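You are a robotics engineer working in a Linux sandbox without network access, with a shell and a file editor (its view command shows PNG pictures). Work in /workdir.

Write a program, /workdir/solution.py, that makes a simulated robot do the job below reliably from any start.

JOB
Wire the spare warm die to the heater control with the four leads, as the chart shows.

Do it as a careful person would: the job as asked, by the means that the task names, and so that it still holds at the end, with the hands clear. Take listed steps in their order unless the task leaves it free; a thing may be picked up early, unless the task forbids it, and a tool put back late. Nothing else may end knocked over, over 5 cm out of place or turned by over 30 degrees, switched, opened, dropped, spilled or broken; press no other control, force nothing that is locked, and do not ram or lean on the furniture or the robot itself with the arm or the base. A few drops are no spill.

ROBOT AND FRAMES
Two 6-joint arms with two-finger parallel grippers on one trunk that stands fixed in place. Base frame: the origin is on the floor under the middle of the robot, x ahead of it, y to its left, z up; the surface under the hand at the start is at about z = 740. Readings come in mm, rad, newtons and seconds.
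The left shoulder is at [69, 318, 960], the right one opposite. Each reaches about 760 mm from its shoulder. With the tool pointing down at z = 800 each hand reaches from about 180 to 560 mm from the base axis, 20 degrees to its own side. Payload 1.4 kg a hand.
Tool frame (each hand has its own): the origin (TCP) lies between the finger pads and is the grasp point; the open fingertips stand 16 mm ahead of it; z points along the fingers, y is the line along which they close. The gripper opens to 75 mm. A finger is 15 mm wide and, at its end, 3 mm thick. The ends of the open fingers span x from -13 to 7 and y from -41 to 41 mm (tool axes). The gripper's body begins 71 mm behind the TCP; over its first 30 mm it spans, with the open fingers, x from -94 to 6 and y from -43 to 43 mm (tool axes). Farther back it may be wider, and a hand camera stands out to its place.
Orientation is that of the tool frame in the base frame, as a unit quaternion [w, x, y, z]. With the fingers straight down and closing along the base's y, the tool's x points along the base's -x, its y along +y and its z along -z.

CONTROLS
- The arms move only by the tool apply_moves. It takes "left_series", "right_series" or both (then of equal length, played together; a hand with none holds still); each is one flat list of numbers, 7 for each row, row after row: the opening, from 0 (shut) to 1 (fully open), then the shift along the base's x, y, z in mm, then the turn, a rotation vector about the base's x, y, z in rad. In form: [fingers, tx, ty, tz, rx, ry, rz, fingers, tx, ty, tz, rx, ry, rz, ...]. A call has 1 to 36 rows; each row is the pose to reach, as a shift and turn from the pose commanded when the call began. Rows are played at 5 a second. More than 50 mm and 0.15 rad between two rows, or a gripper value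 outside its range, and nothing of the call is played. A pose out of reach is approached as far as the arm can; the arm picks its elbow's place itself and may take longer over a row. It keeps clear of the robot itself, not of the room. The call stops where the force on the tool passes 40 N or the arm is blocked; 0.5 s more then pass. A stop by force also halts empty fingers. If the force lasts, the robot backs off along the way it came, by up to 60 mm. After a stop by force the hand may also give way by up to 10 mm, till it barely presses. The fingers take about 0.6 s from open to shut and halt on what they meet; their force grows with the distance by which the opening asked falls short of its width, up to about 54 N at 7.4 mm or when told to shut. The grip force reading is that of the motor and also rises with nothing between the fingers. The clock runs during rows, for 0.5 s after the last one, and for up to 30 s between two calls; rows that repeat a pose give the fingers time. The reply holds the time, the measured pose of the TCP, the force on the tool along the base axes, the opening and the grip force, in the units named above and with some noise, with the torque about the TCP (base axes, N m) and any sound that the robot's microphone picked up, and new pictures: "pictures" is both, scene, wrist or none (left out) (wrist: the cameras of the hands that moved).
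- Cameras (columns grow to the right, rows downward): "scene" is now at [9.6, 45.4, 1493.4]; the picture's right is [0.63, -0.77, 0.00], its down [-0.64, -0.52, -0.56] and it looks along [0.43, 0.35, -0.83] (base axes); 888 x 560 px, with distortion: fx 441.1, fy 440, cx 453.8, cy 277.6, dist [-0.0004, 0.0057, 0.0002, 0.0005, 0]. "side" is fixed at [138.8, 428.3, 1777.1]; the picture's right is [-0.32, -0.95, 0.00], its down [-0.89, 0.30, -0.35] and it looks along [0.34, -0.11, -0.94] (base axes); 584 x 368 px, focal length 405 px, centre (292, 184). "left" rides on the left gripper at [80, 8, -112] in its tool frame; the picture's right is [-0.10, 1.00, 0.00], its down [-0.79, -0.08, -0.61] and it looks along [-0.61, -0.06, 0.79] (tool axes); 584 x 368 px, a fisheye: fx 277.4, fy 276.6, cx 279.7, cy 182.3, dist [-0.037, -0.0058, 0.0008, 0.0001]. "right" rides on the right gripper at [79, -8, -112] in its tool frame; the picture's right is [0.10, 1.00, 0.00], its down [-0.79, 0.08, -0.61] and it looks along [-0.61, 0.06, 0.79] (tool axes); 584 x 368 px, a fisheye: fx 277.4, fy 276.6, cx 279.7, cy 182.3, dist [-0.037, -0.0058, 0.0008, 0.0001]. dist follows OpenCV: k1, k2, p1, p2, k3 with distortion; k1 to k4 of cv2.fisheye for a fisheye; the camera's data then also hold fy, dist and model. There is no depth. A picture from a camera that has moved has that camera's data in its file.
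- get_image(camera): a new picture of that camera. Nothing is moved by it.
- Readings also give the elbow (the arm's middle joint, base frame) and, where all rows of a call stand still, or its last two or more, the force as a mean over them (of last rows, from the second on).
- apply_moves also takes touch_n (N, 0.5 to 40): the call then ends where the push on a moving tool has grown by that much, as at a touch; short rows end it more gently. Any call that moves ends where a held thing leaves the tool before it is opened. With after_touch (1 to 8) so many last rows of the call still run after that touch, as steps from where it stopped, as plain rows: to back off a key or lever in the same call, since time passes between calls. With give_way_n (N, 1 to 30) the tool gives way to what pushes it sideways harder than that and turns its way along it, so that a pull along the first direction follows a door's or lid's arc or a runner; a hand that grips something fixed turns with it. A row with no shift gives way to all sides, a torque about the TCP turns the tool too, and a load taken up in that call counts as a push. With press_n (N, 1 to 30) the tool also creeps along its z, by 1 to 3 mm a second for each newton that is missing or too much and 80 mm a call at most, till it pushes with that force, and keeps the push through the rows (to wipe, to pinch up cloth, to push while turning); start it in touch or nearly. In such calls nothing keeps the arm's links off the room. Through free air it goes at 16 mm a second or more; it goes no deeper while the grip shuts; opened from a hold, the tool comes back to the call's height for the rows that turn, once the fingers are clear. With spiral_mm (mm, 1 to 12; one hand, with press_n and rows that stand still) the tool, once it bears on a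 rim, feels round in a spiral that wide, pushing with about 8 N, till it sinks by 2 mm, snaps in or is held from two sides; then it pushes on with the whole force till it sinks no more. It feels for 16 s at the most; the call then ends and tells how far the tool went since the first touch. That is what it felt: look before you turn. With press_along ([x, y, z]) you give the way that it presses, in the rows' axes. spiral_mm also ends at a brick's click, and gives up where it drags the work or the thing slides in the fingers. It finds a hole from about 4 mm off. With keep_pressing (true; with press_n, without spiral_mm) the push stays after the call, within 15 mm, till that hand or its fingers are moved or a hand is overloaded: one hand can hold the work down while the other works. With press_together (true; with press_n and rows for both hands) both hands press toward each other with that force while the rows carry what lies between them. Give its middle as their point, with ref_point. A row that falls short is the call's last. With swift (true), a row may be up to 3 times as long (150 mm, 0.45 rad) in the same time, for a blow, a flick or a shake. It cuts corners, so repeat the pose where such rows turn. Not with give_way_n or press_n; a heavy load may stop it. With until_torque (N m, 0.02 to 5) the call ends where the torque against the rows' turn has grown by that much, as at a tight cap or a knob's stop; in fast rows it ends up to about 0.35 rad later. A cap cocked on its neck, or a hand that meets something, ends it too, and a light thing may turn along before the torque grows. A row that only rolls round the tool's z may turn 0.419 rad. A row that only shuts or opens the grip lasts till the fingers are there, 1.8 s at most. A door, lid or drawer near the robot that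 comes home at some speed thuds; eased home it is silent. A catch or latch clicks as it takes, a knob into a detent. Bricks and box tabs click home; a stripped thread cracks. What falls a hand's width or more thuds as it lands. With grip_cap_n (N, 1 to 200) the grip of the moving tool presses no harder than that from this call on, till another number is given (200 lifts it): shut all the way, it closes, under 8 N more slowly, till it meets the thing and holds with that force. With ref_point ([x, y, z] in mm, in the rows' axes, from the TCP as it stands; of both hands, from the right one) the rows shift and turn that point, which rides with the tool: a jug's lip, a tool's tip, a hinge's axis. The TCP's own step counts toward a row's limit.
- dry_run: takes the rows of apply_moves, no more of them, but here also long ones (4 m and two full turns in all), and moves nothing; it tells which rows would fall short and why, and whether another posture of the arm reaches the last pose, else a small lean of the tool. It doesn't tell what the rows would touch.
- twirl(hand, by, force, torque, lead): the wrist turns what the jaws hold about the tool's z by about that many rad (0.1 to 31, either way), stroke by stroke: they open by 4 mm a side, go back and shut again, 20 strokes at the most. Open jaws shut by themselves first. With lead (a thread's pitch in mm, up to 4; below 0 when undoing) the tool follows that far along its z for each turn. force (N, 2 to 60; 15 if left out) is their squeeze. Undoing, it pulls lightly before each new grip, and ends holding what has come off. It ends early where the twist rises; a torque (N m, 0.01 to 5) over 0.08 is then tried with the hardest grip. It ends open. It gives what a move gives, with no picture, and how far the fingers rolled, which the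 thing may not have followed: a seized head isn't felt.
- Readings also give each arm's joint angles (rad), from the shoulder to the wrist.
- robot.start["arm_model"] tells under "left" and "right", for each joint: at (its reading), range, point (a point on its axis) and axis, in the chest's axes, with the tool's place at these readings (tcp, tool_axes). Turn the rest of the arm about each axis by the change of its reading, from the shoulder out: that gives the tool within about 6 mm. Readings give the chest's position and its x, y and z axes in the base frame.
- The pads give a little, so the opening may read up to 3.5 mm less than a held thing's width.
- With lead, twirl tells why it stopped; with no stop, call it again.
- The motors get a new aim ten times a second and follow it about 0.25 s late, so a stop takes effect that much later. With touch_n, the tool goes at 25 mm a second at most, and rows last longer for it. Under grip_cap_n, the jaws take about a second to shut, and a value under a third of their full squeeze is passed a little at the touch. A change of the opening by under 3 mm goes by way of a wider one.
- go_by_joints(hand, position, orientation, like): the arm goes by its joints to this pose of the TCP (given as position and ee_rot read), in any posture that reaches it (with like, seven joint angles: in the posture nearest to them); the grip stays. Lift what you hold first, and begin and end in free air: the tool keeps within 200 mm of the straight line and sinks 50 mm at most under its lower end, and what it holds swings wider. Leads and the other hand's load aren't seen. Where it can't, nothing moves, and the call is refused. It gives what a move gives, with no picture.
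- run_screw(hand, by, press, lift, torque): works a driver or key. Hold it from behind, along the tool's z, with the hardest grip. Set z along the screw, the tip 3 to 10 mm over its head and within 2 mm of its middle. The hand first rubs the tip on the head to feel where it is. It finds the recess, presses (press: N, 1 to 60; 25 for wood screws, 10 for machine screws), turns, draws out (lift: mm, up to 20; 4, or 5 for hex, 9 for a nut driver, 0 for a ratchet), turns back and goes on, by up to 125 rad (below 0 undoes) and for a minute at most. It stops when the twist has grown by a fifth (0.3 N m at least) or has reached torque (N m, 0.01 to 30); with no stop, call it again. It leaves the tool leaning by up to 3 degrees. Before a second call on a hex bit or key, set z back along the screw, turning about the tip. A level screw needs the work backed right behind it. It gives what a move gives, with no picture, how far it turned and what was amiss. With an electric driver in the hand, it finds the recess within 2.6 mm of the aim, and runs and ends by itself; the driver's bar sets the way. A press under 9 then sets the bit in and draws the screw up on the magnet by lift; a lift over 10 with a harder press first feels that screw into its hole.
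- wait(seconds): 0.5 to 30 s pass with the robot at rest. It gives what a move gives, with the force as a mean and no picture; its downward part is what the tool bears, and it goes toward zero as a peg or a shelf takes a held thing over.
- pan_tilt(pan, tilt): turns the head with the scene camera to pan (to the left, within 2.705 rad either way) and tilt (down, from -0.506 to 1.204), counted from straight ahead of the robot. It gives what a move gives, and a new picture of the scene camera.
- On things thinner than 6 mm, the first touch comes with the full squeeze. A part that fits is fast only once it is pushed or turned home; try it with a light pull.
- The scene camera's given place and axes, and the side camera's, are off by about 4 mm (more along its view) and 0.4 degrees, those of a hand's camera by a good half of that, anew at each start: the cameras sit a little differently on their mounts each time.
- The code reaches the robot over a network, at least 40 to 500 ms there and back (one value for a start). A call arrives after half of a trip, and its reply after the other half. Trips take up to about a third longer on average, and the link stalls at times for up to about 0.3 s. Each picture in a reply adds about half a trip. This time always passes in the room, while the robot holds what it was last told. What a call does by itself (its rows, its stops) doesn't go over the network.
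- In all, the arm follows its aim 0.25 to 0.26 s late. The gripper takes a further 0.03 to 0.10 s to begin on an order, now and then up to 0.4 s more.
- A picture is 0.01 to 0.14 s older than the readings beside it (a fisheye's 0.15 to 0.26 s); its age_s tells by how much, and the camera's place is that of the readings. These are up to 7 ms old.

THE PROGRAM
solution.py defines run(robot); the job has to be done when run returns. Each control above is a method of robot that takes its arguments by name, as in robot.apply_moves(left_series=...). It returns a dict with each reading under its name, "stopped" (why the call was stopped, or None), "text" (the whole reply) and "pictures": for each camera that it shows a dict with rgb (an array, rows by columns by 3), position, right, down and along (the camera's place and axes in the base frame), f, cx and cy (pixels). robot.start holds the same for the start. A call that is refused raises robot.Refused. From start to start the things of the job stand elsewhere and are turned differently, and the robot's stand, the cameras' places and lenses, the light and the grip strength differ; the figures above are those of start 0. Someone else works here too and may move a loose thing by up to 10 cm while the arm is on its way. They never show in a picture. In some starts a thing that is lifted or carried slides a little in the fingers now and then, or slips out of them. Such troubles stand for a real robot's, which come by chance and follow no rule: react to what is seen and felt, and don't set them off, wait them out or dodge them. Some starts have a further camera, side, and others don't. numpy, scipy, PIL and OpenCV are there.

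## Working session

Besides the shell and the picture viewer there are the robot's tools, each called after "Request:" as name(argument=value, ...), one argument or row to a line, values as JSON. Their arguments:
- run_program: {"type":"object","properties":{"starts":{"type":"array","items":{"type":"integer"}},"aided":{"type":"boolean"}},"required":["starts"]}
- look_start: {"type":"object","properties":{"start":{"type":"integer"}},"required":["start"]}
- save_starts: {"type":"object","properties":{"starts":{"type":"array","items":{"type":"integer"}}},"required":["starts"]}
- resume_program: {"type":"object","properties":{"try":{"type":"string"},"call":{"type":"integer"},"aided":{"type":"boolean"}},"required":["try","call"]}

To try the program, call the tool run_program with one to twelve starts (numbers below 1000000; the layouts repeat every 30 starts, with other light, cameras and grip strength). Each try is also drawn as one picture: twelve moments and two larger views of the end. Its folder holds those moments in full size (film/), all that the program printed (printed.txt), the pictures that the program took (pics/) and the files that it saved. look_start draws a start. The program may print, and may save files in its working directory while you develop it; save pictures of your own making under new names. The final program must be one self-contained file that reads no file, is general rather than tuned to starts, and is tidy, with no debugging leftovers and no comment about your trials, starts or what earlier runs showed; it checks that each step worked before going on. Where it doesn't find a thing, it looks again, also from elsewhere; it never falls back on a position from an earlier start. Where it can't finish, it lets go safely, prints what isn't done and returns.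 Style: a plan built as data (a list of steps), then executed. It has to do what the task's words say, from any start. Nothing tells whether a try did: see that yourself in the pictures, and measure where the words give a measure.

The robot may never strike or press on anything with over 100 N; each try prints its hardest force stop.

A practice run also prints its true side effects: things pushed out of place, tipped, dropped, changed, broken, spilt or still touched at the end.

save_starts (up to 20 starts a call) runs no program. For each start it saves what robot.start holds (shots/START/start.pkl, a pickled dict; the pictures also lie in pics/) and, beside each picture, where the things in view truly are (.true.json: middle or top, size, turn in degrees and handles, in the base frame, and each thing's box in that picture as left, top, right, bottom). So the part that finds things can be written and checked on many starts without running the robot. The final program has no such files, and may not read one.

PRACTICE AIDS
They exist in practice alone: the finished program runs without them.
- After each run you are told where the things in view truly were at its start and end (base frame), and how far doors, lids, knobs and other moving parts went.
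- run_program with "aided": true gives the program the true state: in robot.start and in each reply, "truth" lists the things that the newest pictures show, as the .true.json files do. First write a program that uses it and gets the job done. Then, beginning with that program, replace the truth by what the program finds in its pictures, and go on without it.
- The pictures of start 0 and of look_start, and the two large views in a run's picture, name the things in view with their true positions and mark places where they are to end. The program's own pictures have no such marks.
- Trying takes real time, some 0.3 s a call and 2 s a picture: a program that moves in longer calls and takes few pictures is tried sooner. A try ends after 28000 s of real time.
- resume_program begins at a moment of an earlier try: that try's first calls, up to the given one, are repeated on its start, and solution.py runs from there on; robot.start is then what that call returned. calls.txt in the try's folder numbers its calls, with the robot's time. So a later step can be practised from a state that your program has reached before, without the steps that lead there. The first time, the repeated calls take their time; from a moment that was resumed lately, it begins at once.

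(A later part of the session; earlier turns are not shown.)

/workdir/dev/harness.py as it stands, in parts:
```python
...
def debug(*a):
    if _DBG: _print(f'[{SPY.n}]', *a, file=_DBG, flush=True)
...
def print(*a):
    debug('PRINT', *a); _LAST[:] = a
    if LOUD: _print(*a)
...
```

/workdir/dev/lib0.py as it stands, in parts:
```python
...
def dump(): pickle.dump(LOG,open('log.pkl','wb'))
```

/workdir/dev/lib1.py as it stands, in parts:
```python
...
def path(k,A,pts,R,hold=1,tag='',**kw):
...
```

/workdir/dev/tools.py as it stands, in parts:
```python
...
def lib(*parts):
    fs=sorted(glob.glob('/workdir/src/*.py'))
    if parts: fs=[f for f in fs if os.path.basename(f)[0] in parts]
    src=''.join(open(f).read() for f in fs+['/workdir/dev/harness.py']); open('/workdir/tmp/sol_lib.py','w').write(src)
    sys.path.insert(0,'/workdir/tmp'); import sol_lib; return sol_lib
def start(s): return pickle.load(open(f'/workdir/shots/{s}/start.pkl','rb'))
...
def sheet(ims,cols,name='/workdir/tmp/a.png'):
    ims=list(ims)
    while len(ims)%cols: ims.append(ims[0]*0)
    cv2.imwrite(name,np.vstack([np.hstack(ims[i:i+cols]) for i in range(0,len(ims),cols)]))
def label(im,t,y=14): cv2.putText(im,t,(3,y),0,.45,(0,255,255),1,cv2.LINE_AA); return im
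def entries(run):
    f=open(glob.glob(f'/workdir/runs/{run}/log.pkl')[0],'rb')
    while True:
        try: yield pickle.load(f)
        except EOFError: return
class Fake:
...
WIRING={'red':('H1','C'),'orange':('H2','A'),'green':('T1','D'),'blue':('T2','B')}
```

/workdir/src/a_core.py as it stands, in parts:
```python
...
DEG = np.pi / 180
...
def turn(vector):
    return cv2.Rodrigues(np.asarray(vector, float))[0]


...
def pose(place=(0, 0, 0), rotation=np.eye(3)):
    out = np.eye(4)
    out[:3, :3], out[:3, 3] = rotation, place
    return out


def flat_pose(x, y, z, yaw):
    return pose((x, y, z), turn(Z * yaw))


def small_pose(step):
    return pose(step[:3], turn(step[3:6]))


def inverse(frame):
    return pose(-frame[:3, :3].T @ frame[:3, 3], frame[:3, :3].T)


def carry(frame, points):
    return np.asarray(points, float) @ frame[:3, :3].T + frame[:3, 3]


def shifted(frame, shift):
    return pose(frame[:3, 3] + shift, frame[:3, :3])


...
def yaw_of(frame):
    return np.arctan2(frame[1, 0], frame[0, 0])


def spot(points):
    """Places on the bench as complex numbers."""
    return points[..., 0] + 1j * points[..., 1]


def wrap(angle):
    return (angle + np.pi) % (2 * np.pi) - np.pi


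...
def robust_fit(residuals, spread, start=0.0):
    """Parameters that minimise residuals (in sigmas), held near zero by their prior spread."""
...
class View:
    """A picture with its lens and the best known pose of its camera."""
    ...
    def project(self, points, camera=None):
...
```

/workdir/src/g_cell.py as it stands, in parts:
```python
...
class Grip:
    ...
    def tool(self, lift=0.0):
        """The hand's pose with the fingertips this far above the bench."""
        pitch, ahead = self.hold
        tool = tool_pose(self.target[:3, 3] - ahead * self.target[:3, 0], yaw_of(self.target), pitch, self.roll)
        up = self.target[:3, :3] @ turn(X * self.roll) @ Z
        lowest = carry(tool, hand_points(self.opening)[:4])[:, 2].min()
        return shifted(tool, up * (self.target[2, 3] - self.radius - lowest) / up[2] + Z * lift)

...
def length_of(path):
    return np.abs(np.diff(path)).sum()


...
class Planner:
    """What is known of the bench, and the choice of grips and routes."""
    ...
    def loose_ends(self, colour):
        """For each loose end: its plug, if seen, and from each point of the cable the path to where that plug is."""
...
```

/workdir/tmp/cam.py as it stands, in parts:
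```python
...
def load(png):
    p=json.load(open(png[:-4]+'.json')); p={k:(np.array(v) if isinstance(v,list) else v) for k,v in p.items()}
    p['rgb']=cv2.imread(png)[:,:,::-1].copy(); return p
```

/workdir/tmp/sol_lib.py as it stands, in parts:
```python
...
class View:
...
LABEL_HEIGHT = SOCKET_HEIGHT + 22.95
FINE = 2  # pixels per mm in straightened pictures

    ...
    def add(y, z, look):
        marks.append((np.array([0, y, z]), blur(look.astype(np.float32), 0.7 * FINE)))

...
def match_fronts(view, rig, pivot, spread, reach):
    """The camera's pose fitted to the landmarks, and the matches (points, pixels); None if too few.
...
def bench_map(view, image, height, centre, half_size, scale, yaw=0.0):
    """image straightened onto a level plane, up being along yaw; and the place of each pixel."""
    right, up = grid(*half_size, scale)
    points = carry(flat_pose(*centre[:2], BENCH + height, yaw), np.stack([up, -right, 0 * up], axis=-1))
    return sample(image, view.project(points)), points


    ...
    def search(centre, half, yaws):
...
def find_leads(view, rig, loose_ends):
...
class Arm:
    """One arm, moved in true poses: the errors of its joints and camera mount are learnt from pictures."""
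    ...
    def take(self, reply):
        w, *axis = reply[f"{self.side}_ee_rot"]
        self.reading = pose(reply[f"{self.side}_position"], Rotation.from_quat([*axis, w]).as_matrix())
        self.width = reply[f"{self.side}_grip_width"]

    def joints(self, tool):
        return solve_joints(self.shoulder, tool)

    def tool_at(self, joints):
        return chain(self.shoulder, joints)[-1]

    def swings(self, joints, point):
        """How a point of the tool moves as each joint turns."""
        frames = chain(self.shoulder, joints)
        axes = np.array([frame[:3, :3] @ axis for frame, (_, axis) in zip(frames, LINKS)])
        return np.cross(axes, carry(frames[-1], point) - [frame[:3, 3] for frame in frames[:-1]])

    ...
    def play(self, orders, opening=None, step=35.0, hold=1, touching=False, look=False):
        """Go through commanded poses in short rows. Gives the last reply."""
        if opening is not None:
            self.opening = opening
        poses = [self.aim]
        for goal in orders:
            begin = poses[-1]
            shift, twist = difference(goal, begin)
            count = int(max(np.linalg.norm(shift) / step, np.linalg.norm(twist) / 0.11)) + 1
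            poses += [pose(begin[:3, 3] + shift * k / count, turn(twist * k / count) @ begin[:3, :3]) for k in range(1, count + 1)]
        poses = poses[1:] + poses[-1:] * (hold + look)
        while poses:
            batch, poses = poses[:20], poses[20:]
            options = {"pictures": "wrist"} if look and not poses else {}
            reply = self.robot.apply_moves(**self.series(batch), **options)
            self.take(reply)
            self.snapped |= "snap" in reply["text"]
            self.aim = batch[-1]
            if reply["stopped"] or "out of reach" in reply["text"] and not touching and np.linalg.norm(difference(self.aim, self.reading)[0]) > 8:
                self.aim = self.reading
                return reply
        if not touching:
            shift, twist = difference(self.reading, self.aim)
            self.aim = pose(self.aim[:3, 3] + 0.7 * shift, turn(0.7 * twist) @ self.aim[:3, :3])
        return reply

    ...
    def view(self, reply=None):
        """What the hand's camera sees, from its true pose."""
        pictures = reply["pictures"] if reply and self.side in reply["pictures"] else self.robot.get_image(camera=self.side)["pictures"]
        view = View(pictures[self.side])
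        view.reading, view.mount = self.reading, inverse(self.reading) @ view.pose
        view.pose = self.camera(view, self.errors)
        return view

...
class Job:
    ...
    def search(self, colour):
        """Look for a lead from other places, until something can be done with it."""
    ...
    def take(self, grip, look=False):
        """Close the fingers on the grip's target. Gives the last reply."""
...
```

```bash
cd /workdir; python3 dev/sum.py 021; grep -h "errors\|] rig\|calib \|approach" runs/021*/debug.txt | cut -c1-120
```

```text
021_start15 5:tight-7 34:M g 34:tight-13 46:tight-19 50:P g>D 50:tight-28 * 81:tight-4 85:C g 85:tight-10 95:<<the arm did not get where it was sent>> 98:tight-1 102:<<the arm did not get where it was sent>> 103:C g 103:tight-16 115:tight-20 119:C g 119:tight2 133:tight-30 138:P g>T1 138:tight11 * 174:C r 174:tight-11 187:tight-18 rr 194:M r 199:OOR 206:tight-16 210:P r>C 210:tight-22 * 236:tight-8 240:C r 240:tight-11 256:C r 256:tight-8 266:<<the arm did not get where it was sent>> 269:tight-4 273:<<the arm did not get where it was sent>> 276:C r 276:tight-18 283:<<the red lead is not properly in the fingers>> 289:C r 289:tight-12 299:<<the arm did not get where it was sent>> 302:tight-1 308:C r 308:tight-6 324:C r 324:tight-11 336:tight12 342:P r>H1 342:tight-24 roll35 366:<<the hand's camera did not find the sockets>> 371:tight9 375:C r 375:tight-4 378:<<the red lead is not where it was>> 378:tight5 382:<<Could not plug in end 2 of the red lead: the red lead is not plugged in>> 382:P b>B 382:tight-28 * 411:tight-3 415:M b 418:OOR 421:<<the blue lead is not properly in the fingers>> 426:C b 439:tight-25 444:P b>T2 444:tight-20 * 476:tight12 480:P o>A 480:tight-35 * 506:tight10 510:C o 510:tight-3 522:tight-4 rr 527:C o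 527:tight-3 543:tight-11 546:tight-3 550:tight-11 553:tight-3 557:tight-12 560:tight-4 564:tight-12 567:tight-3 571:tight-11 574:tight-4 578:tight-12 581:tight-7 585:tight-11 588:tight-2 592:<<Could not plug in end 2 of the orange lead: the orange lead is not plugged in>> 592:C r 592:tight10 602:<<the red lead is not properly in the fingers>> 604:tight9 609:C r 609:tight2 623:tight-9 628:C r 628:tight-12 635:<<the red lead is not properly in the fingers>> 638:tight12 642:C r 642:tight8 653:<<the arm did not get where it was sent>> 655:tight-6 rr 659:<<the arm did 

021_start19 6:tight-12 33:C b 33:tight-12 45:tight6 51:P b>B 51:tight-28 * 79:tight-10 83:M b 96:tight-31 101:C b 101:tight-3 110:<<the arm did not get where it was sent>> 113:tight1 116:<<the arm did not get where it was sent>> 119:C b 119:tight-11 138:M b 138:tight-6 150:tight2 154:P b>T2 154:tight-15 163:slid9.2 163:<<the blue plug has slid in the fingers>> 168:tight-24 172:M b 172:tight-10 185:tight-12 189:C b 189:tight-2 201:tight-12 205:C b 205:tight-11 211:<<the blue lead is not where it was>> 211:tight-21 217:<<Could not plug in end 2 of the blue lead: the blue lead is not plugged in>> 217:C g 217:tight-49 230:tight-4 234:M g 234:tight-35 247:tight-23 rr 252:P g>D 252:tight-30 roll-15 * 285:tight-8 290:C g 290:tight-49 300:<<the arm did not get where it was sent>> 303:tight-0 rr 309:<<the arm did not get where it was sent>> 312:C g 312:tight-8 rr 330:C g 330:tight-12 342:tight-27 346:C g 346:tight-1 360:tight-22 365:P g>T1 365:tight-23 376:slid6.0 376:<<the green plug has slid in the fingers>> 381:tight-25 385:C g 385:tight-8 397:tight-19 401:C g 401:tight-28 413:tight13 417:C g 417:tight-19 429:tight-86 434:<<Could not plug in end 2 of the green lead: the green lead is not plugged in>> 434:M r 434:tight-10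 447:tight-15 rr 454:C r 454:tight-40 466:tight-23 rr 473:P r>H1 473:tight-20 * 501:P r>C 501:tight-48 roll-5 * 527:tight-3 531:P o>A 531:tight-32 * 558:tight-5 562:C o 562:tight-5 572:<<the arm did not get where it was sent>> 575:tight-3 rr 581:<<the arm did not get where it was sent>> 584:C o 584:tight3 597:tight-7 602:M o 602:tight3 618:M o 618:tight-5 632:tight-32 636:P o>H2 636:tight-23 * 661:tight11 665:C b 665:tight-17 677:tight5 681:C b 681:tight-23 685:<<the blue lead is not where it was>> 685:tight-10 690:C b 690:tight-12 704:tight-35 rr 711:C b 711:tight-10 723

[4] rig [437.7 275.1] 45.14788975654116 0.73207843
[8]   calib [-120.  -60. -180.] (21, 11.7)
[10]   calib [-170.  -60.   97.] (11, 3.9)
[12]   calib [-80. 100. 105.] (17, 1.8)
[14]   calib [ -80. -140.  105.] (7, 1.4)
[16]   calib [-120.  -60.  123.] (8, 1.9)
[18]   calib [-120. -140.  150.] (5, 0.2)
[20]   calib [-80. 100. 150.] (13, 0.9)
[23]   calib [-170. -220. -180.] (18, 0.8)
[26]   calib [ -80.  100. -167.] (20, 0.6)
[28]   calib [-170.  -60. -150.] (7, 0.9)
[30]   calib [-170.  100. -145.] (15, 0.7)
[30] errors [ 0.  -0.6  0.6  3.5 -1.2  2.4] [24.3  6.3  1.   0.4 -1.7 -3.2] [-0.2 -0.1 -0. ]
[30] approach H1 1.71 16 35 18.0
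[30] approach C 0.0 10 0 22.0
[30] approach H2 0.26 10 15 22.0
[30] approach A 0.0 10 0 22.0
[30] approach T1 0.0 10 0 42.0
[30] approach D 0.0 10 0 42.0
[30] approach T2 0.0 10 0 42.0
[30] approach B 0.0 10 0 42.0
[199]    .. left hand out of reach, approached as far as the arm can: row 4 (row 4: the arm would meet the robot's body;
[418]    .. left hand out of reach, approached as far as the arm can: row 3 (row 3: the arm would meet the robot's body;
[419]    .. left hand out of reach, approached as far as the arm can: row 1 (row 1: the arm would meet the robot's body;
[420]    .. left hand out of reach, approached as far as the arm can: row 1 (row 1: the arm would meet the robot's body;
[5] rig [509.1 191.6] 45.14788975654116 0.7324036
[9]   calib [-120.  -60. -180.] (20, 9.7)
[11]   calib [-120.   20.   97.] (11, 1.7)
[13]   calib [ -80. -140.   97.] (7, 2.2)
[15]   calib [-120.   20.  105.] (10, 1.0)
[17]   calib [-120.  -60.  123.] (8, 2.8)
[19]   calib [-170.  -60.  140.] (16, 0.5)
[21]   calib [ -80. -140.  150.] (7, 1.1)
[23]   calib [-120.  100.  158.] (13, 1.2)
[25]   calib [-170.  100. -180.] (18, 0.6)
[27]   calib [-170.  100. -150.] (7, 1.5)
[29]   calib [ -80.  100. -140.] (14, 0.3)
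[29] errors [ 0.1 -0.7  0.3  5.3  1.9  1.7] [30.9  5.  -3.   0.5 -0.6 -2.1] [-0.   0.2  0.1]
[29] approach H1 0.0 10 0 22.0
[29] approach C 0.09 10 -5 22.0
[29] approach H2 0.0 10 0 22.0
[29] approach A 0.0 10 0 22.0
[29] approach T1 0.0 10 0 42.0
[29] approach D 0.3 10 -15 42.0
[29] approach T2 0.0 10 0 42.0
[29] approach B 0.0 10 0 42.0
```

```bash
cd /workdir; cat > tmp/q6.py <<'E'
import sys,pickle,os; sys.path.insert(0,'dev')
from tools import *
S=lib(); DEG=S.DEG
TRUE={'019_start13':(540,329.5,0),'019_start2':(540,329.5,0),'021_start15':(430.4,260.5,45),'021_start19':(498.9,187.3,45)}
if not os.path.exists('tmp/sight.pkl'):
  out={}
  for run in TRUE:
    for n,tag,d in entries(run):
        if tag=='survey': rig,errors=d[:2]; break
    L=[]
    for n,tag,d in entries(run):
        if tag=='start': arm=S.Arm(Fake(d),'left'); arm.errors=errors
        if tag=='apply_moves' and 'left' in d[1].get('pictures',{}):
            arm.take(d[1]); v=arm.view(d[1]); m=S.match_fronts(v,rig,arm.tool[:3,3],(6,1.5*DEG),12)
            if m and len(m[1])>=6: L.append((n,v.reading,v.mount,v.focal,v.centre,v.dist,S.carry(S.inverse(rig),m[1]),m[2]))
    out[run]=L; print(run,len(L))
  pickle.dump(out,open('tmp/sight.pkl','wb'))
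out=pickle.load(open('tmp/sight.pkl','rb'))
arm=S.Arm(Fake(start(15)),'left')
def mkview(s):
    v=S.View.__new__(S.View); v.reading,v.mount,v.focal,v.centre,v.dist=s[1:6]; v.fisheye=True; return v
for run,L in out.items():
    x,y,a=TRUE[run]; rig=S.flat_pose(x,y,740,a*DEG); V=[(mkview(s),S.carry(rig,s[6]),s[7]) for s in L]
    def fit(name,foot,toolrot,baserot,give=0,gain=0,j=(1,.7,.7,2.5,2.5,3)):
        spread=np.r_[np.array(j)*DEG,[foot]*3,[2.5]*3,[.3*DEG]*3,[toolrot*DEG+1e-7]*3,[baserot*DEG+1e-7]*3,[give+1e-7]*2,[gain+1e-7]*6]
        def cam(v,e):
            q=arm.joints(v.reading); sw=arm.swings(q,S.HAND_MIDDLE)[:,2]*S.JOINT_GIVE*S.HAND_WEIGHT
            dq=e[:6]-sw*np.repeat(1+e[21:23],3)+e[23:29]*(q-np.array([0,.5,1.8,.5,0,0]))
            t=S.shifted(arm.tool_at(q+dq)@S.inverse(arm.tool_at(q))@v.reading,e[6:9])@S.pose(rotation=S.turn(e[15:18]))
            t=S.pose(t[:3,3],S.turn(e[18:21])@t[:3,:3])
            return t@v.mount@S.small_pose(e[9:15])
        mis=lambda e:np.concatenate([(v.project(P,cam(v,e))-p).ravel() for v,P,p in V])
        e=S.robust_fit(lambda e:mis(e)/8,spread); e=S.robust_fit(lambda e:mis(e)/1.5,spread,e); r=mis(e)
        print('  %-9s rms %.2f'%(name,np.sqrt((r*r).mean())),'j',(e[:6]/DEG).round(1),'foot',e[6:9].round(),'cam',e[9:12].round(1),*([(e[15:18]/DEG).round(1)]*(toolrot>0)),*([(e[18:21]/DEG).round(1)]*(baserot>0)),*([e[21:23]]*(give>0)),*([e[23:29].round(3)]*(gain>0)))
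    print(run,len(V)); fit('foot',20,0,0); fit('nofoot',1,0,0); fit('toolrot',2,3,0); fit('baserot',2,0,3); fit('give',2,0,0,1); fit('gain',2,0,0,0,.02)
E
time python3 tmp/q6.py
```

```text
019_start13 28
019_start2 47
021_start15 68
021_start19 61
019_start13 28
  foot      rms 0.68 j [-0.3  0.1 -0.3 -0.8 -0.4 -2.9] foot [-4.  1.  9.] cam [ 0.5 -2.2 -0.8]
  nofoot    rms 0.73 j [-0.2 -0.6 -0.1 -0.5 -0.4 -2.8] foot [-3. -0.  3.] cam [ 0.4 -0.2 -1.5]
  toolrot   rms 0.70 j [-0.2 -0.3 -0.2 -0.6 -0.4 -1.5] foot [-4.  0.  6.] cam [-0.1 -0.7 -1. ] [-0.2 -0.4 -1.5]
  baserot   rms 0.69 j [-0.3 -0.3 -0.2 -0.6 -0.5 -2.6] foot [-4.  1.  6.] cam [ 0.5 -1.3 -1.1] [-0.2 -0.   0.3]
  give      rms 0.67 j [-0.2 -0.6 -0.5 -0.3 -0.4 -2.9] foot [-3.  1.  4.] cam [ 0.5  0.3 -2.1] [ 0.9 -1.3]
  gain      rms 0.67 j [-0.3 -0.9  0.3 -0.5 -0.4 -2.9] foot [-1.  1.  2.] cam [ 0.5  0.7 -2.6] [0. 0. 0. 0. 0. 0.]
019_start2 47
  foot      rms 0.72 j [ 0.1  0.3 -1.3  1.5  0.5  3.4] foot [ 1. -1.  4.] cam [ 0.4 -2.3 -3.4]
  nofoot    rms 0.72 j [ 0.   0.1 -1.3  1.7  0.5  3.4] foot [ 0. -1.  2.] cam [ 0.4 -2.  -3.6]
  toolrot   rms 0.72 j [ 0.1  0.2 -1.3  1.6  0.5  2.7] foot [ 1. -1.  3.] cam [ 1.3 -2.  -3.5] [-0.2 -0.1  0.7]
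  baserot   rms 0.71 j [ 0.   0.1 -1.3  1.7  0.6  3.5] foot [ 1. -1.  3.] cam [ 0.6 -2.2 -3.4] [ 0.  -0.   0.2]
  give      rms 0.70 j [ 0.1 -0.1 -1.5  1.9  0.6  3.4] foot [ 1. -1.  1.] cam [ 0.5 -1.  -4.4] [ 0.4 -1.2]
  gain      rms 0.69 j [ 0.1 -0.  -1.1  1.8  0.6  3.4] foot [ 2. -1.  1.] cam [ 0.5 -1.2 -4.3] [0. 0. 0. 0. 0. 0.]
021_start15 68
  foot      rms 0.61 j [-0.5 -0.9  0.3  3.9 -1.3  2.3] foot [16. -6. -1.] cam [-0.  -2.4 -2.2]
  nofoot    rms 0.64 j [-0.4 -0.8  0.   4.1 -1.4  2.4] foot [15. -5. -2.] cam [-0.3 -2.6 -2.1]
  toolrot   rms 0.61 j [-0.5 -0.9  0.2  3.9 -1.3  1.5] foot [16. -5. -2.] cam [ 0.6 -1.9 -2.2] [-0.  -0.2  0.9]
  baserot   rms 0.58 j [-0.4 -0.8  0.2  3.9 -1.2  2.3] foot [16. -5. -2.] cam [ 0.  -2.2 -2.2] [ 0.3 -0.2 -0.1]
  give      rms 0.60 j [-0.5 -0.8  0.3  3.9 -1.4  2.4] foot [16. -5. -2.] cam [-0.1 -1.7 -2.7] [-0.2 -0.4]
  gain      rms 0.54 j [-0.7 -1.   0.1  4.2 -1.6  2.2] foot [15. -6. -2.] cam [-0.  -2.3 -1.4] [-0.  0.  0.  0. -0. -0.]
021_start19 61
  foot      rms 0.62 j [ 0.1 -0.7  0.1  5.6  2.   1.9] foot [21.  1. -4.] cam [ 0.7 -1.  -2.5]
  nofoot    rms 0.71 j [ 0.4 -0.5 -0.2  5.6  1.7  2.1] foot [19. -0. -3.] cam [ 0.4 -1.8 -1.8]
  toolrot   rms 0.63 j [ 0.2 -0.6  0.1  5.6  1.9  1.6] foot [20.  1. -3.] cam [ 0.9 -0.8 -2.3] [-0.  -0.2  0.4]
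  baserot   rms 0.61 j [ 0.1 -0.7  0.1  5.4  1.9  1.9] foot [20.  1. -4.] cam [ 1.  -1.4 -2.4] [0.3 0.1 0.1]
  give      rms 0.61 j [ 0.2 -0.4  0.   5.6  1.8  1.9] foot [20.  1. -4.] cam [ 0.7 -0.5 -2.9] [-0.3 -0.5]
  gain      rms 0.61 j [ 0.2 -0.4 -0.2  5.7  1.6  2. ] foot [19.  0. -3.] cam [ 0.6 -1.2 -2.2] [-0.  0.  0.  0. -0.  0.]
real	2m28.996s
user	2m28.586s
sys	0m0.388s
```

```bash
cd /workdir; cat > dev/maps.py <<'E'
"""maps.py run from to [cols]: top-down maps of the surveys with the moves that followed"""
import sys,re; sys.path.insert(0,'/workdir/dev')
from tools import *
S=lib(); DEG=S.DEG
run,lo,hi=sys.argv[1],int(sys.argv[2]),int(sys.argv[3]); cols=int(sys.argv[4]) if len(sys.argv)>4 else 3
lines={}
for l in open(f'/workdir/runs/{run}/debug.txt'):
    m=re.match(r'\[(\d+)\]\s+(PLUG|CABLE|MOVEPLUG) (\w+) (.*)',l)
    if m: lines[int(m.group(1))]=m.groups()[1:]
ims=[]; k=0.62 if cols>2 else .85; half=(400,235); cx=-85
C={'red':(0,0,255),'orange':(0,160,255),'green':(0,200,0),'blue':(255,80,0)}
for n,tag,d in entries(run):
    if n>hi: break
    if tag=='pan_tilt': view=S.View(d[1]['pictures']['scene'])
    if tag=='survey' and n>=lo and (n in lines or '-a' in sys.argv):
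        rig=d[0]; im,_=S.bench_map(view,view.rgb,4,S.carry(rig,(cx,0,0)),half,k,S.yaw_of(rig)); im=im[:,:,::-1].copy()
        px=lambda x,y:(int((half[0]-y)*k),int((half[1]-x+cx)*k))
        t=str(n)
        if n in lines:
            kind,c,rest=lines[n]; A=[np.array(a.split(),float) for a in re.findall(r'\[([-\d. ]+)\]',rest)]; t+=' '+kind+' '+c
            def hand(a,col): cv2.circle(im,px(*a[:2]),6,col,2); cv2.line(im,px(*a[:2]),px(a[0]-35*np.cos(a[2]*DEG),a[1]-35*np.sin(a[2]*DEG)),(0,0,0),2)
            hand(A[0],C[c])
            if kind!='PLUG':
                hand(A[1],(255,255,255)); cv2.arrowedLine(im,px(*A[0][:2]),px(*A[1][:2]),(255,255,255),1,cv2.LINE_AA,tipLength=.05); e=A[2]
                cv2.arrowedLine(im,px(*e[:2]),px(e[0]+40*np.cos(e[2]*DEG),e[1]+40*np.sin(e[2]*DEG)),(255,0,255),2,cv2.LINE_AA,tipLength=.3)
        ims.append(label(im,t))
sheet(ims,cols)
E
python3 dev/maps.py 021_start15 30 383; grep -B4 "did not get" runs/021_start15/debug.txt | cut -c1-200 | head -30
```

```text
[88]      cable seen [ 0.  -2.2] -9
[89]      cable seen [-1.6 -3.4] -1
[91]      down [0.1 0.1 5.5]
[92]      shut 2.8
[95] PRINT Setback: the arm did not get where it was sent
[98] tight route -0.7935130909198733
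[102] PRINT Setback: the arm did not get where it was sent
--
[259]      cable seen [-1.2 -0.3] -8
[260]      cable seen [-1.4 -0.3] -1
[262]      down [-0.8  0.3  2.4]
[263]      shut 2.8
[266] PRINT Setback: the arm did not get where it was sent
[269] tight route -3.9591283899824363
[273] PRINT Setback: the arm did not get where it was sent
--
[292]      cable seen [0.8 0.6] -1
[293]      cable seen [-0.4 -1.1] 2
[295]      down [-2.1  1.   2.1]
[296]      shut 2.0
[299] PRINT Setback: the arm did not get where it was sent
--
[646]      cable seen [0.3 1. ] -2
[647]      cable seen [0.8 0.7] 3
[649]      down [-0.3 -1.3  6.7]
[650]      shut 1.6
[653] PRINT Setback: the arm did not get where it was sent
[655] tight route -6.013181028710915
[656] route refused
[659] PRINT Setback: the arm did not get where it was sent
```

View /workdir/tmp/a.png

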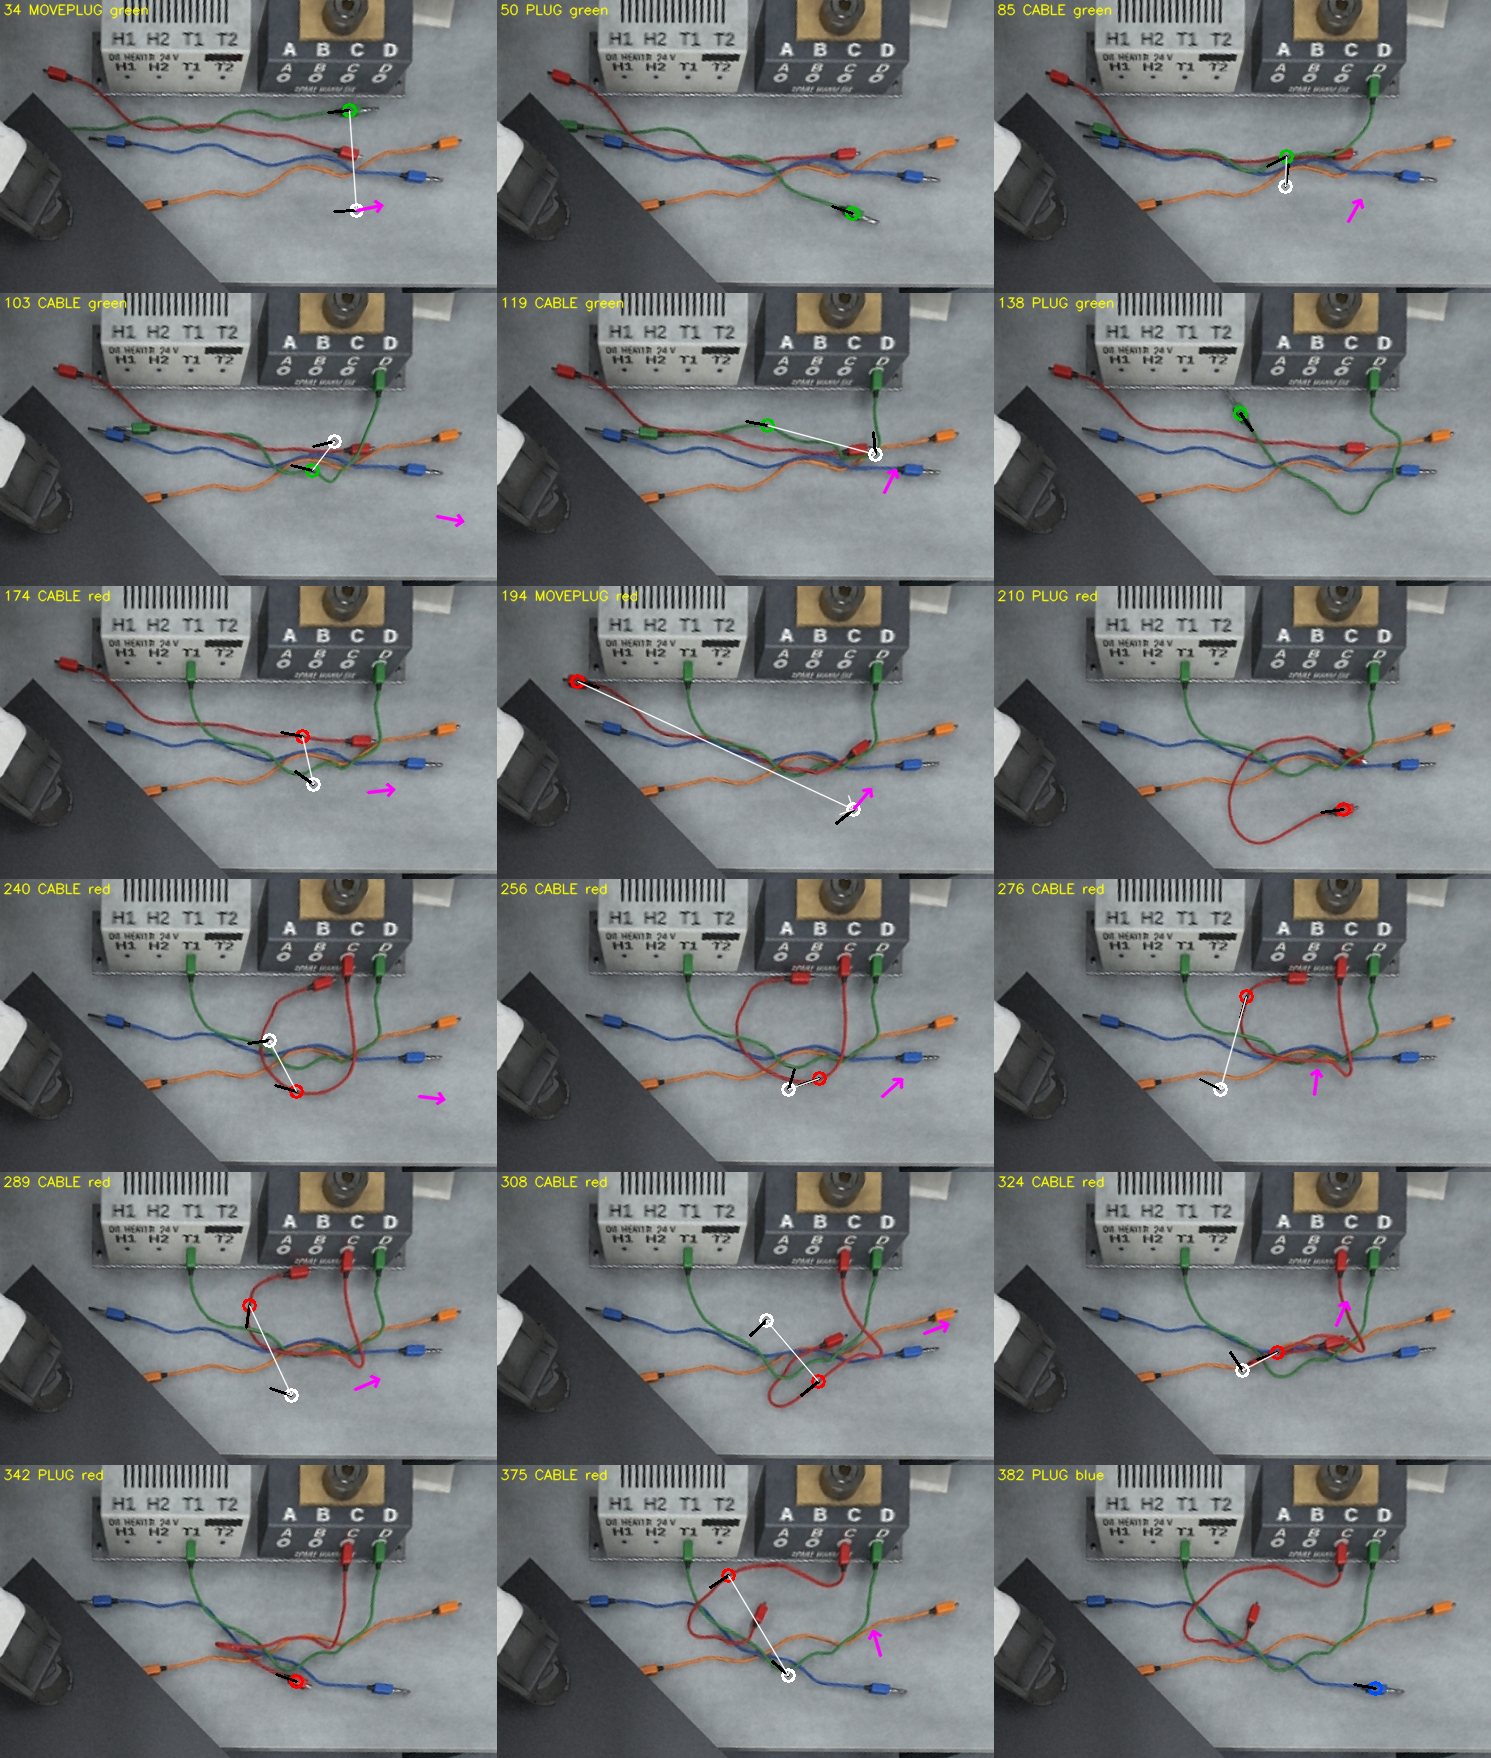

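```bash
cd /workdir; cat > tmp/q7.py <<'E'
import sys,re,pickle; sys.path.insert(0,'dev')
from tools import *
S=lib(); DEG=S.DEG
data=[]
for run,hi in (('018_start2',520),('019_start2',530),('019_start13',400),('021_start15',900),('021_start19',900),('017_start13',130)):
    lines={}; bad=set(); last=None
    for l in open(f'runs/{run}/debug.txt'):
        m=re.match(r'\[(\d+)\]\s+(PLUG|CABLE|MOVEPLUG) (\w+) (.*)',l)
        if m: last=int(m.group(1)); lines[last]=m.groups()[1:]
        if 'Setback' in l and last: bad.add(last)
    pend=None
    for n,tag,d in entries(run):
        if n>hi: break
        if tag=='pan_tilt': view=S.View(d[1]['pictures']['scene'])
        if tag=='survey' and (pend or n in lines and lines[n][0]!='PLUG'):
            rig,errors,seated=d[:3]; p=S.Planner(None,rig,WIRING); p.seated=seated
            p.leads=S.find_leads(view,rig,{c:2-len(seated&set(WIRING[c])) for c in WIRING})
            loc=lambda z:(z-S.spot(rig[:3,3]))*np.exp(-1j*S.yaw_of(rig))
            if pend:
                pend['after']=[(loc(S.spot(q[:3,3])),S.yaw_of(q)-S.yaw_of(rig)) for q in p.leads[pend['c']].plugs]; data.append(pend); pend=None
            if n in lines and lines[n][0]!='PLUG' and n not in bad:
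                kind,c,rest=lines[n]; A=[np.array(a.split(),float) for a in re.findall(r'\[([-\d. ]+)\]',rest)]; L=float(re.search(r', (\d+)\) plugs',rest).group(1)); z=A[0][0]+1j*A[0][1]
                if kind=='MOVEPLUG':
                    q=min(p.leads[c].plugs,key=lambda q:abs(loc(S.spot(q[:3,3]))-z)); path=loc(S.spot(S.carry(q,[0*S.X,S.X]))); seen=True
                else:
                    i=np.abs(loc(p.leads[c].spots)-z).argmin(); plug,paths=min(p.loose_ends(c),key=lambda e:abs(S.length_of(e[1][i])-L)); path=loc(paths[i]); seen=plug is not None
                pend=dict(run=run,n=n,c=c,kind=kind,path=path,to=A[1][0]+1j*A[1][1],turn=S.wrap((A[1][2]-A[0][2])*DEG),seen=seen,before=[loc(S.spot(q[:3,3])) for q in p.leads[c].plugs])
pickle.dump(data,open('tmp/moves.pkl','wb')); print(len(data))
E
python3 tmp/q7.py; cat > tmp/q2.py <<'E'
import sys; sys.path.insert(0,'dev')
from tools import *
S=lib()
for n,tag,d in entries('021_start15'):
    if n>103: break
    if tag=='apply_moves' and 92<n<103:
        r=d[1]; rows=np.reshape(d[0]['left_series'],(-1,7)); print(n,len(rows),rows[-1].round(2),r['left_position'],r['left_joint angles'],r['left_grip_width'],r['left_contact_force'])
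E
python3 tmp/q2.py
```

```text
78
94 20 [  0.  -21.4 -26.3  37.1   0.1  -0.1  -1.8] [404.8, 100.2, 794.2] [0.553, 0.557, 0.0, 1.873, 0.595, 1.377, -1.684] 2.8 [3.0, 0.5, -1.9]
95 4 [  0.   -2.6  -2.2 -21.   -0.    0.   -0.2] [408.8, 96.5, 779.5] [0.545, 0.592, 0.0, 1.892, 0.553, 1.363, -1.888] 2.8 [4.5, 0.2, 1.1]
96 3 [  0.   10.5  -1.8 -12.6  -0.   -0.    0. ] [411.9, 95.5, 766.0] [0.543, 0.627, 0.0, 1.901, 0.501, 1.363, -1.892] 2.8 [2.8, -0.1, 1.2]
97 3 [0.2 0.  0.  0.  0.  0.  0. ] [410.1, 96.5, 765.3] [0.541, 0.627, 0.0, 1.902, 0.504, 1.363, -1.895] 14.8 [1.6, 0.3, 1.7]
98 4 [ 0.2  3.3  5.6 31.2 -0.  -0.  -0. ] [405.7, 103.9, 789.3] [0.532, 0.559, 0.0, 1.895, 0.602, 1.363, -1.913] 14.8 [2.7, -0.9, -1.3]
100 20 [   0.2 -144.5  167.8  129.8   -0.     0.1    1.4] [242.2, 272.9, 914.3] [0.138, -0.368, 0.0, 2.367, 0.977, 1.365, -0.848] 14.8 [-4.3, 0.9, -2.1]
101 20 [   0.2 -179.   217.3   57.8   -0.     0.     1.7] [62.2, 489.6, 971.2] [-1.571, -0.33, 0.0, 2.115, 1.223, 1.363, -0.84] 14.8 [0.4, -4.5, -4.4]
102 15 [   0.2 -119.5  128.    37.6    0.    -0.1    1.1] [-54.6, 618.7, 1010.6] [-1.96, 0.185, 0.0, 1.491, 1.204, 1.449, -0.112] 14.8 [1.8, -1.2, -2.2]
```

```bash
cd /workdir; cat > tmp/q8.py <<'E'
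import sys,re,pickle; sys.path.insert(0,'dev')
from tools import *
S=lib(); DEG=S.DEG; wrap=S.wrap
D=[d for d in pickle.load(open('tmp/moves.pkl','rb')) if d['seen'] and d['after']]
def drag(path, places, turns, lim, keep, back):
    run = np.r_[0, np.cumsum(np.abs(np.diff(path)))]
    nodes = np.interp(np.linspace(0, run[-1], int(run[-1] / 25) + 2), run, path)
    links = np.diff(nodes)
    bends = np.r_[0, np.angle(links[1:] / links[:-1])]*keep
    points = np.tile(nodes[:, None], len(places))
    for share in np.linspace(0, 1, 17)[1:]:
        points[0], heading = nodes[0] + share * (places - nodes[0]), np.angle(links[0]) + share * turns*back
        for k, (link, bend) in enumerate(zip(links, bends)):
            free = wrap(np.angle(points[k + 1] - points[k]) - heading); l=lim*DEG*abs(link)/25*(0.5 if k==0 else 1)*(0.3 if k==len(links)-1 else 1)
            heading = heading + np.clip(free, min(bend, 0) - l, max(bend, 0) + l)
            points[k + 1] = points[k] + abs(link) * np.exp(1j * heading)
    return points, heading
def errs(*a):
    out=[]
    for d in D:
        P,h=drag(d['path'],np.array([d['to']]),np.array([d['turn']]),*a); q=min(d['after'],key=lambda q:abs(q[0]-P[-1,0]))
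        out.append((S.length_of(d['path']),abs(q[0]-P[-1,0]),abs(wrap(q[1]-h[0]))/DEG,abs(d['turn'])/DEG,abs(d['to']-d['path'][0])))
    return np.array(out)
for lim in (9,15,22,30,45):
  for keep,back in ((1,1),(0,1),(1,.8)):
    E=errs(lim,keep,back); print(lim,keep,back,*['| n%d %3.0fmm %3.0fdeg'%(m.sum(),E[m,1].mean(),E[m,2].mean()) for a,b in ((0,5),(5,70),(70,140),(140,999)) for m in [(E[:,0]>a)&(E[:,0]<=b)]])
E=errs(22,1,.8); print(E[np.argsort(E[:,0])].round().astype(int).T)
E
python3 tmp/q8.py
```

```text
9 1 1 | n13  27mm  32deg | n18  27mm  24deg | n17  58mm  67deg | n17 213mm  96deg
9 0 1 | n13  27mm  32deg | n18  28mm  24deg | n17  66mm  86deg | n17 263mm 112deg
9 1 0.8 | n13  26mm  27deg | n18  29mm  28deg | n17  59mm  68deg | n17 212mm  93deg
15 1 1 | n13  27mm  32deg | n18  29mm  29deg | n17  60mm  88deg | n17 180mm  78deg
15 0 1 | n13  27mm  32deg | n18  31mm  28deg | n17  64mm  84deg | n17 229mm 105deg
15 1 0.8 | n13  26mm  27deg | n18  31mm  32deg | n17  58mm  84deg | n17 183mm  81deg
22 1 1 | n13  27mm  32deg | n18  32mm  33deg | n17  59mm  84deg | n17 148mm  68deg
22 0 1 | n13  27mm  32deg | n18  33mm  32deg | n17  65mm  87deg | n17 185mm  89deg
22 1 0.8 | n13  26mm  27deg | n18  34mm  37deg | n17  59mm  83deg | n17 150mm  68deg
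30 1 1 | n13  27mm  32deg | n18  35mm  38deg | n17  61mm  84deg | n17 138mm  70deg
30 0 1 | n13  27mm  32deg | n18  35mm  36deg | n17  68mm  86deg | n17 168mm  83deg
30 1 0.8 | n13  26mm  27deg | n18  37mm  41deg | n17  61mm  86deg | n17 141mm  75deg
45 1 1 | n13  27mm  32deg | n18  39mm  44deg | n17  61mm  78deg | n17 137mm  73deg
45 0 1 | n13  27mm  32deg | n18  39mm  43deg | n17  73mm  90deg | n17 143mm  70deg
45 1 0.8 | n13  26mm  27deg | n18  41mm  47deg | n17  60mm  80deg | n17 136mm  72deg
[[  1   1   1   1   1   1   1   1   1   1   1   1   1  41  41  41  42  43  43  44  45  45  46  47  47  49  50  53  56  64  69  71  79  81  82  82  86  88  90  93  98
  103 103 115 119 130 131 139 160 173 218 225 227 237 245 269 278 280 280 288 295 307 318 349 359]
 [ 37  40  69  13  66   6  23   7  18  23  32   5   4  15   0   6  14  28  29  10  14   8   6   8  10   6  13  10 405  23   8  20  53   9  45  53  32  26  65  42  82
   40 211  32 164  38  51  46  14 338 145 149  67 172  90  53  21  42  81 391  46 265 307  91 278]
 [ 56  49  23  59  21   5   8  24  26  21  35   1  21  27   3  28  30  66  33  32  22   8  32  16  36  27  45  32 178  31  22  99 140  19  64   6  49 119  69   1 116
  136  86 177  17 142 141  30 127 111  21  89  44  91   6  32  18   2   1 159  38  71 109  70 164]
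 [100  50 100 125   0  50 100  75 100  75 100  50   0  25   0   0   0   0 125   0   0   0   0   0  75   0   0   0 125  25   0  25   0   0  50   0  25   0  25  25   0
    0  50  25 100   0  25   0   0  75  25 125  25  75 125  25  50  75   0  75  25  75   0 125 100]
 [ 30 162 104 490 139  84 138 337 131 249 446  71 161 161  32  30  29 213 409  33  31  39  28  45 118  29  76  34  70  46  27 178  96  29 145  56  83 110 114  80 125
  104  90  99 223 113 103 179  45  96  59  46  84  65  98  92  59  67 128  65  93 180  46 142 177]]
```

```bash
cd /workdir; python3 dev/maps.py 021_start19 30 440; cp tmp/a.png tmp/b.png; sed -i 's/half=(400,235); cx=-85/half=(400,235); cx=int(os.environ.get("CX",-85)); half=(400,235) if cx==-85 else (400,270)/' dev/maps.py; CX=-40 python3 dev/maps.py 019_start2 20 224
```

```text
(no output)
```

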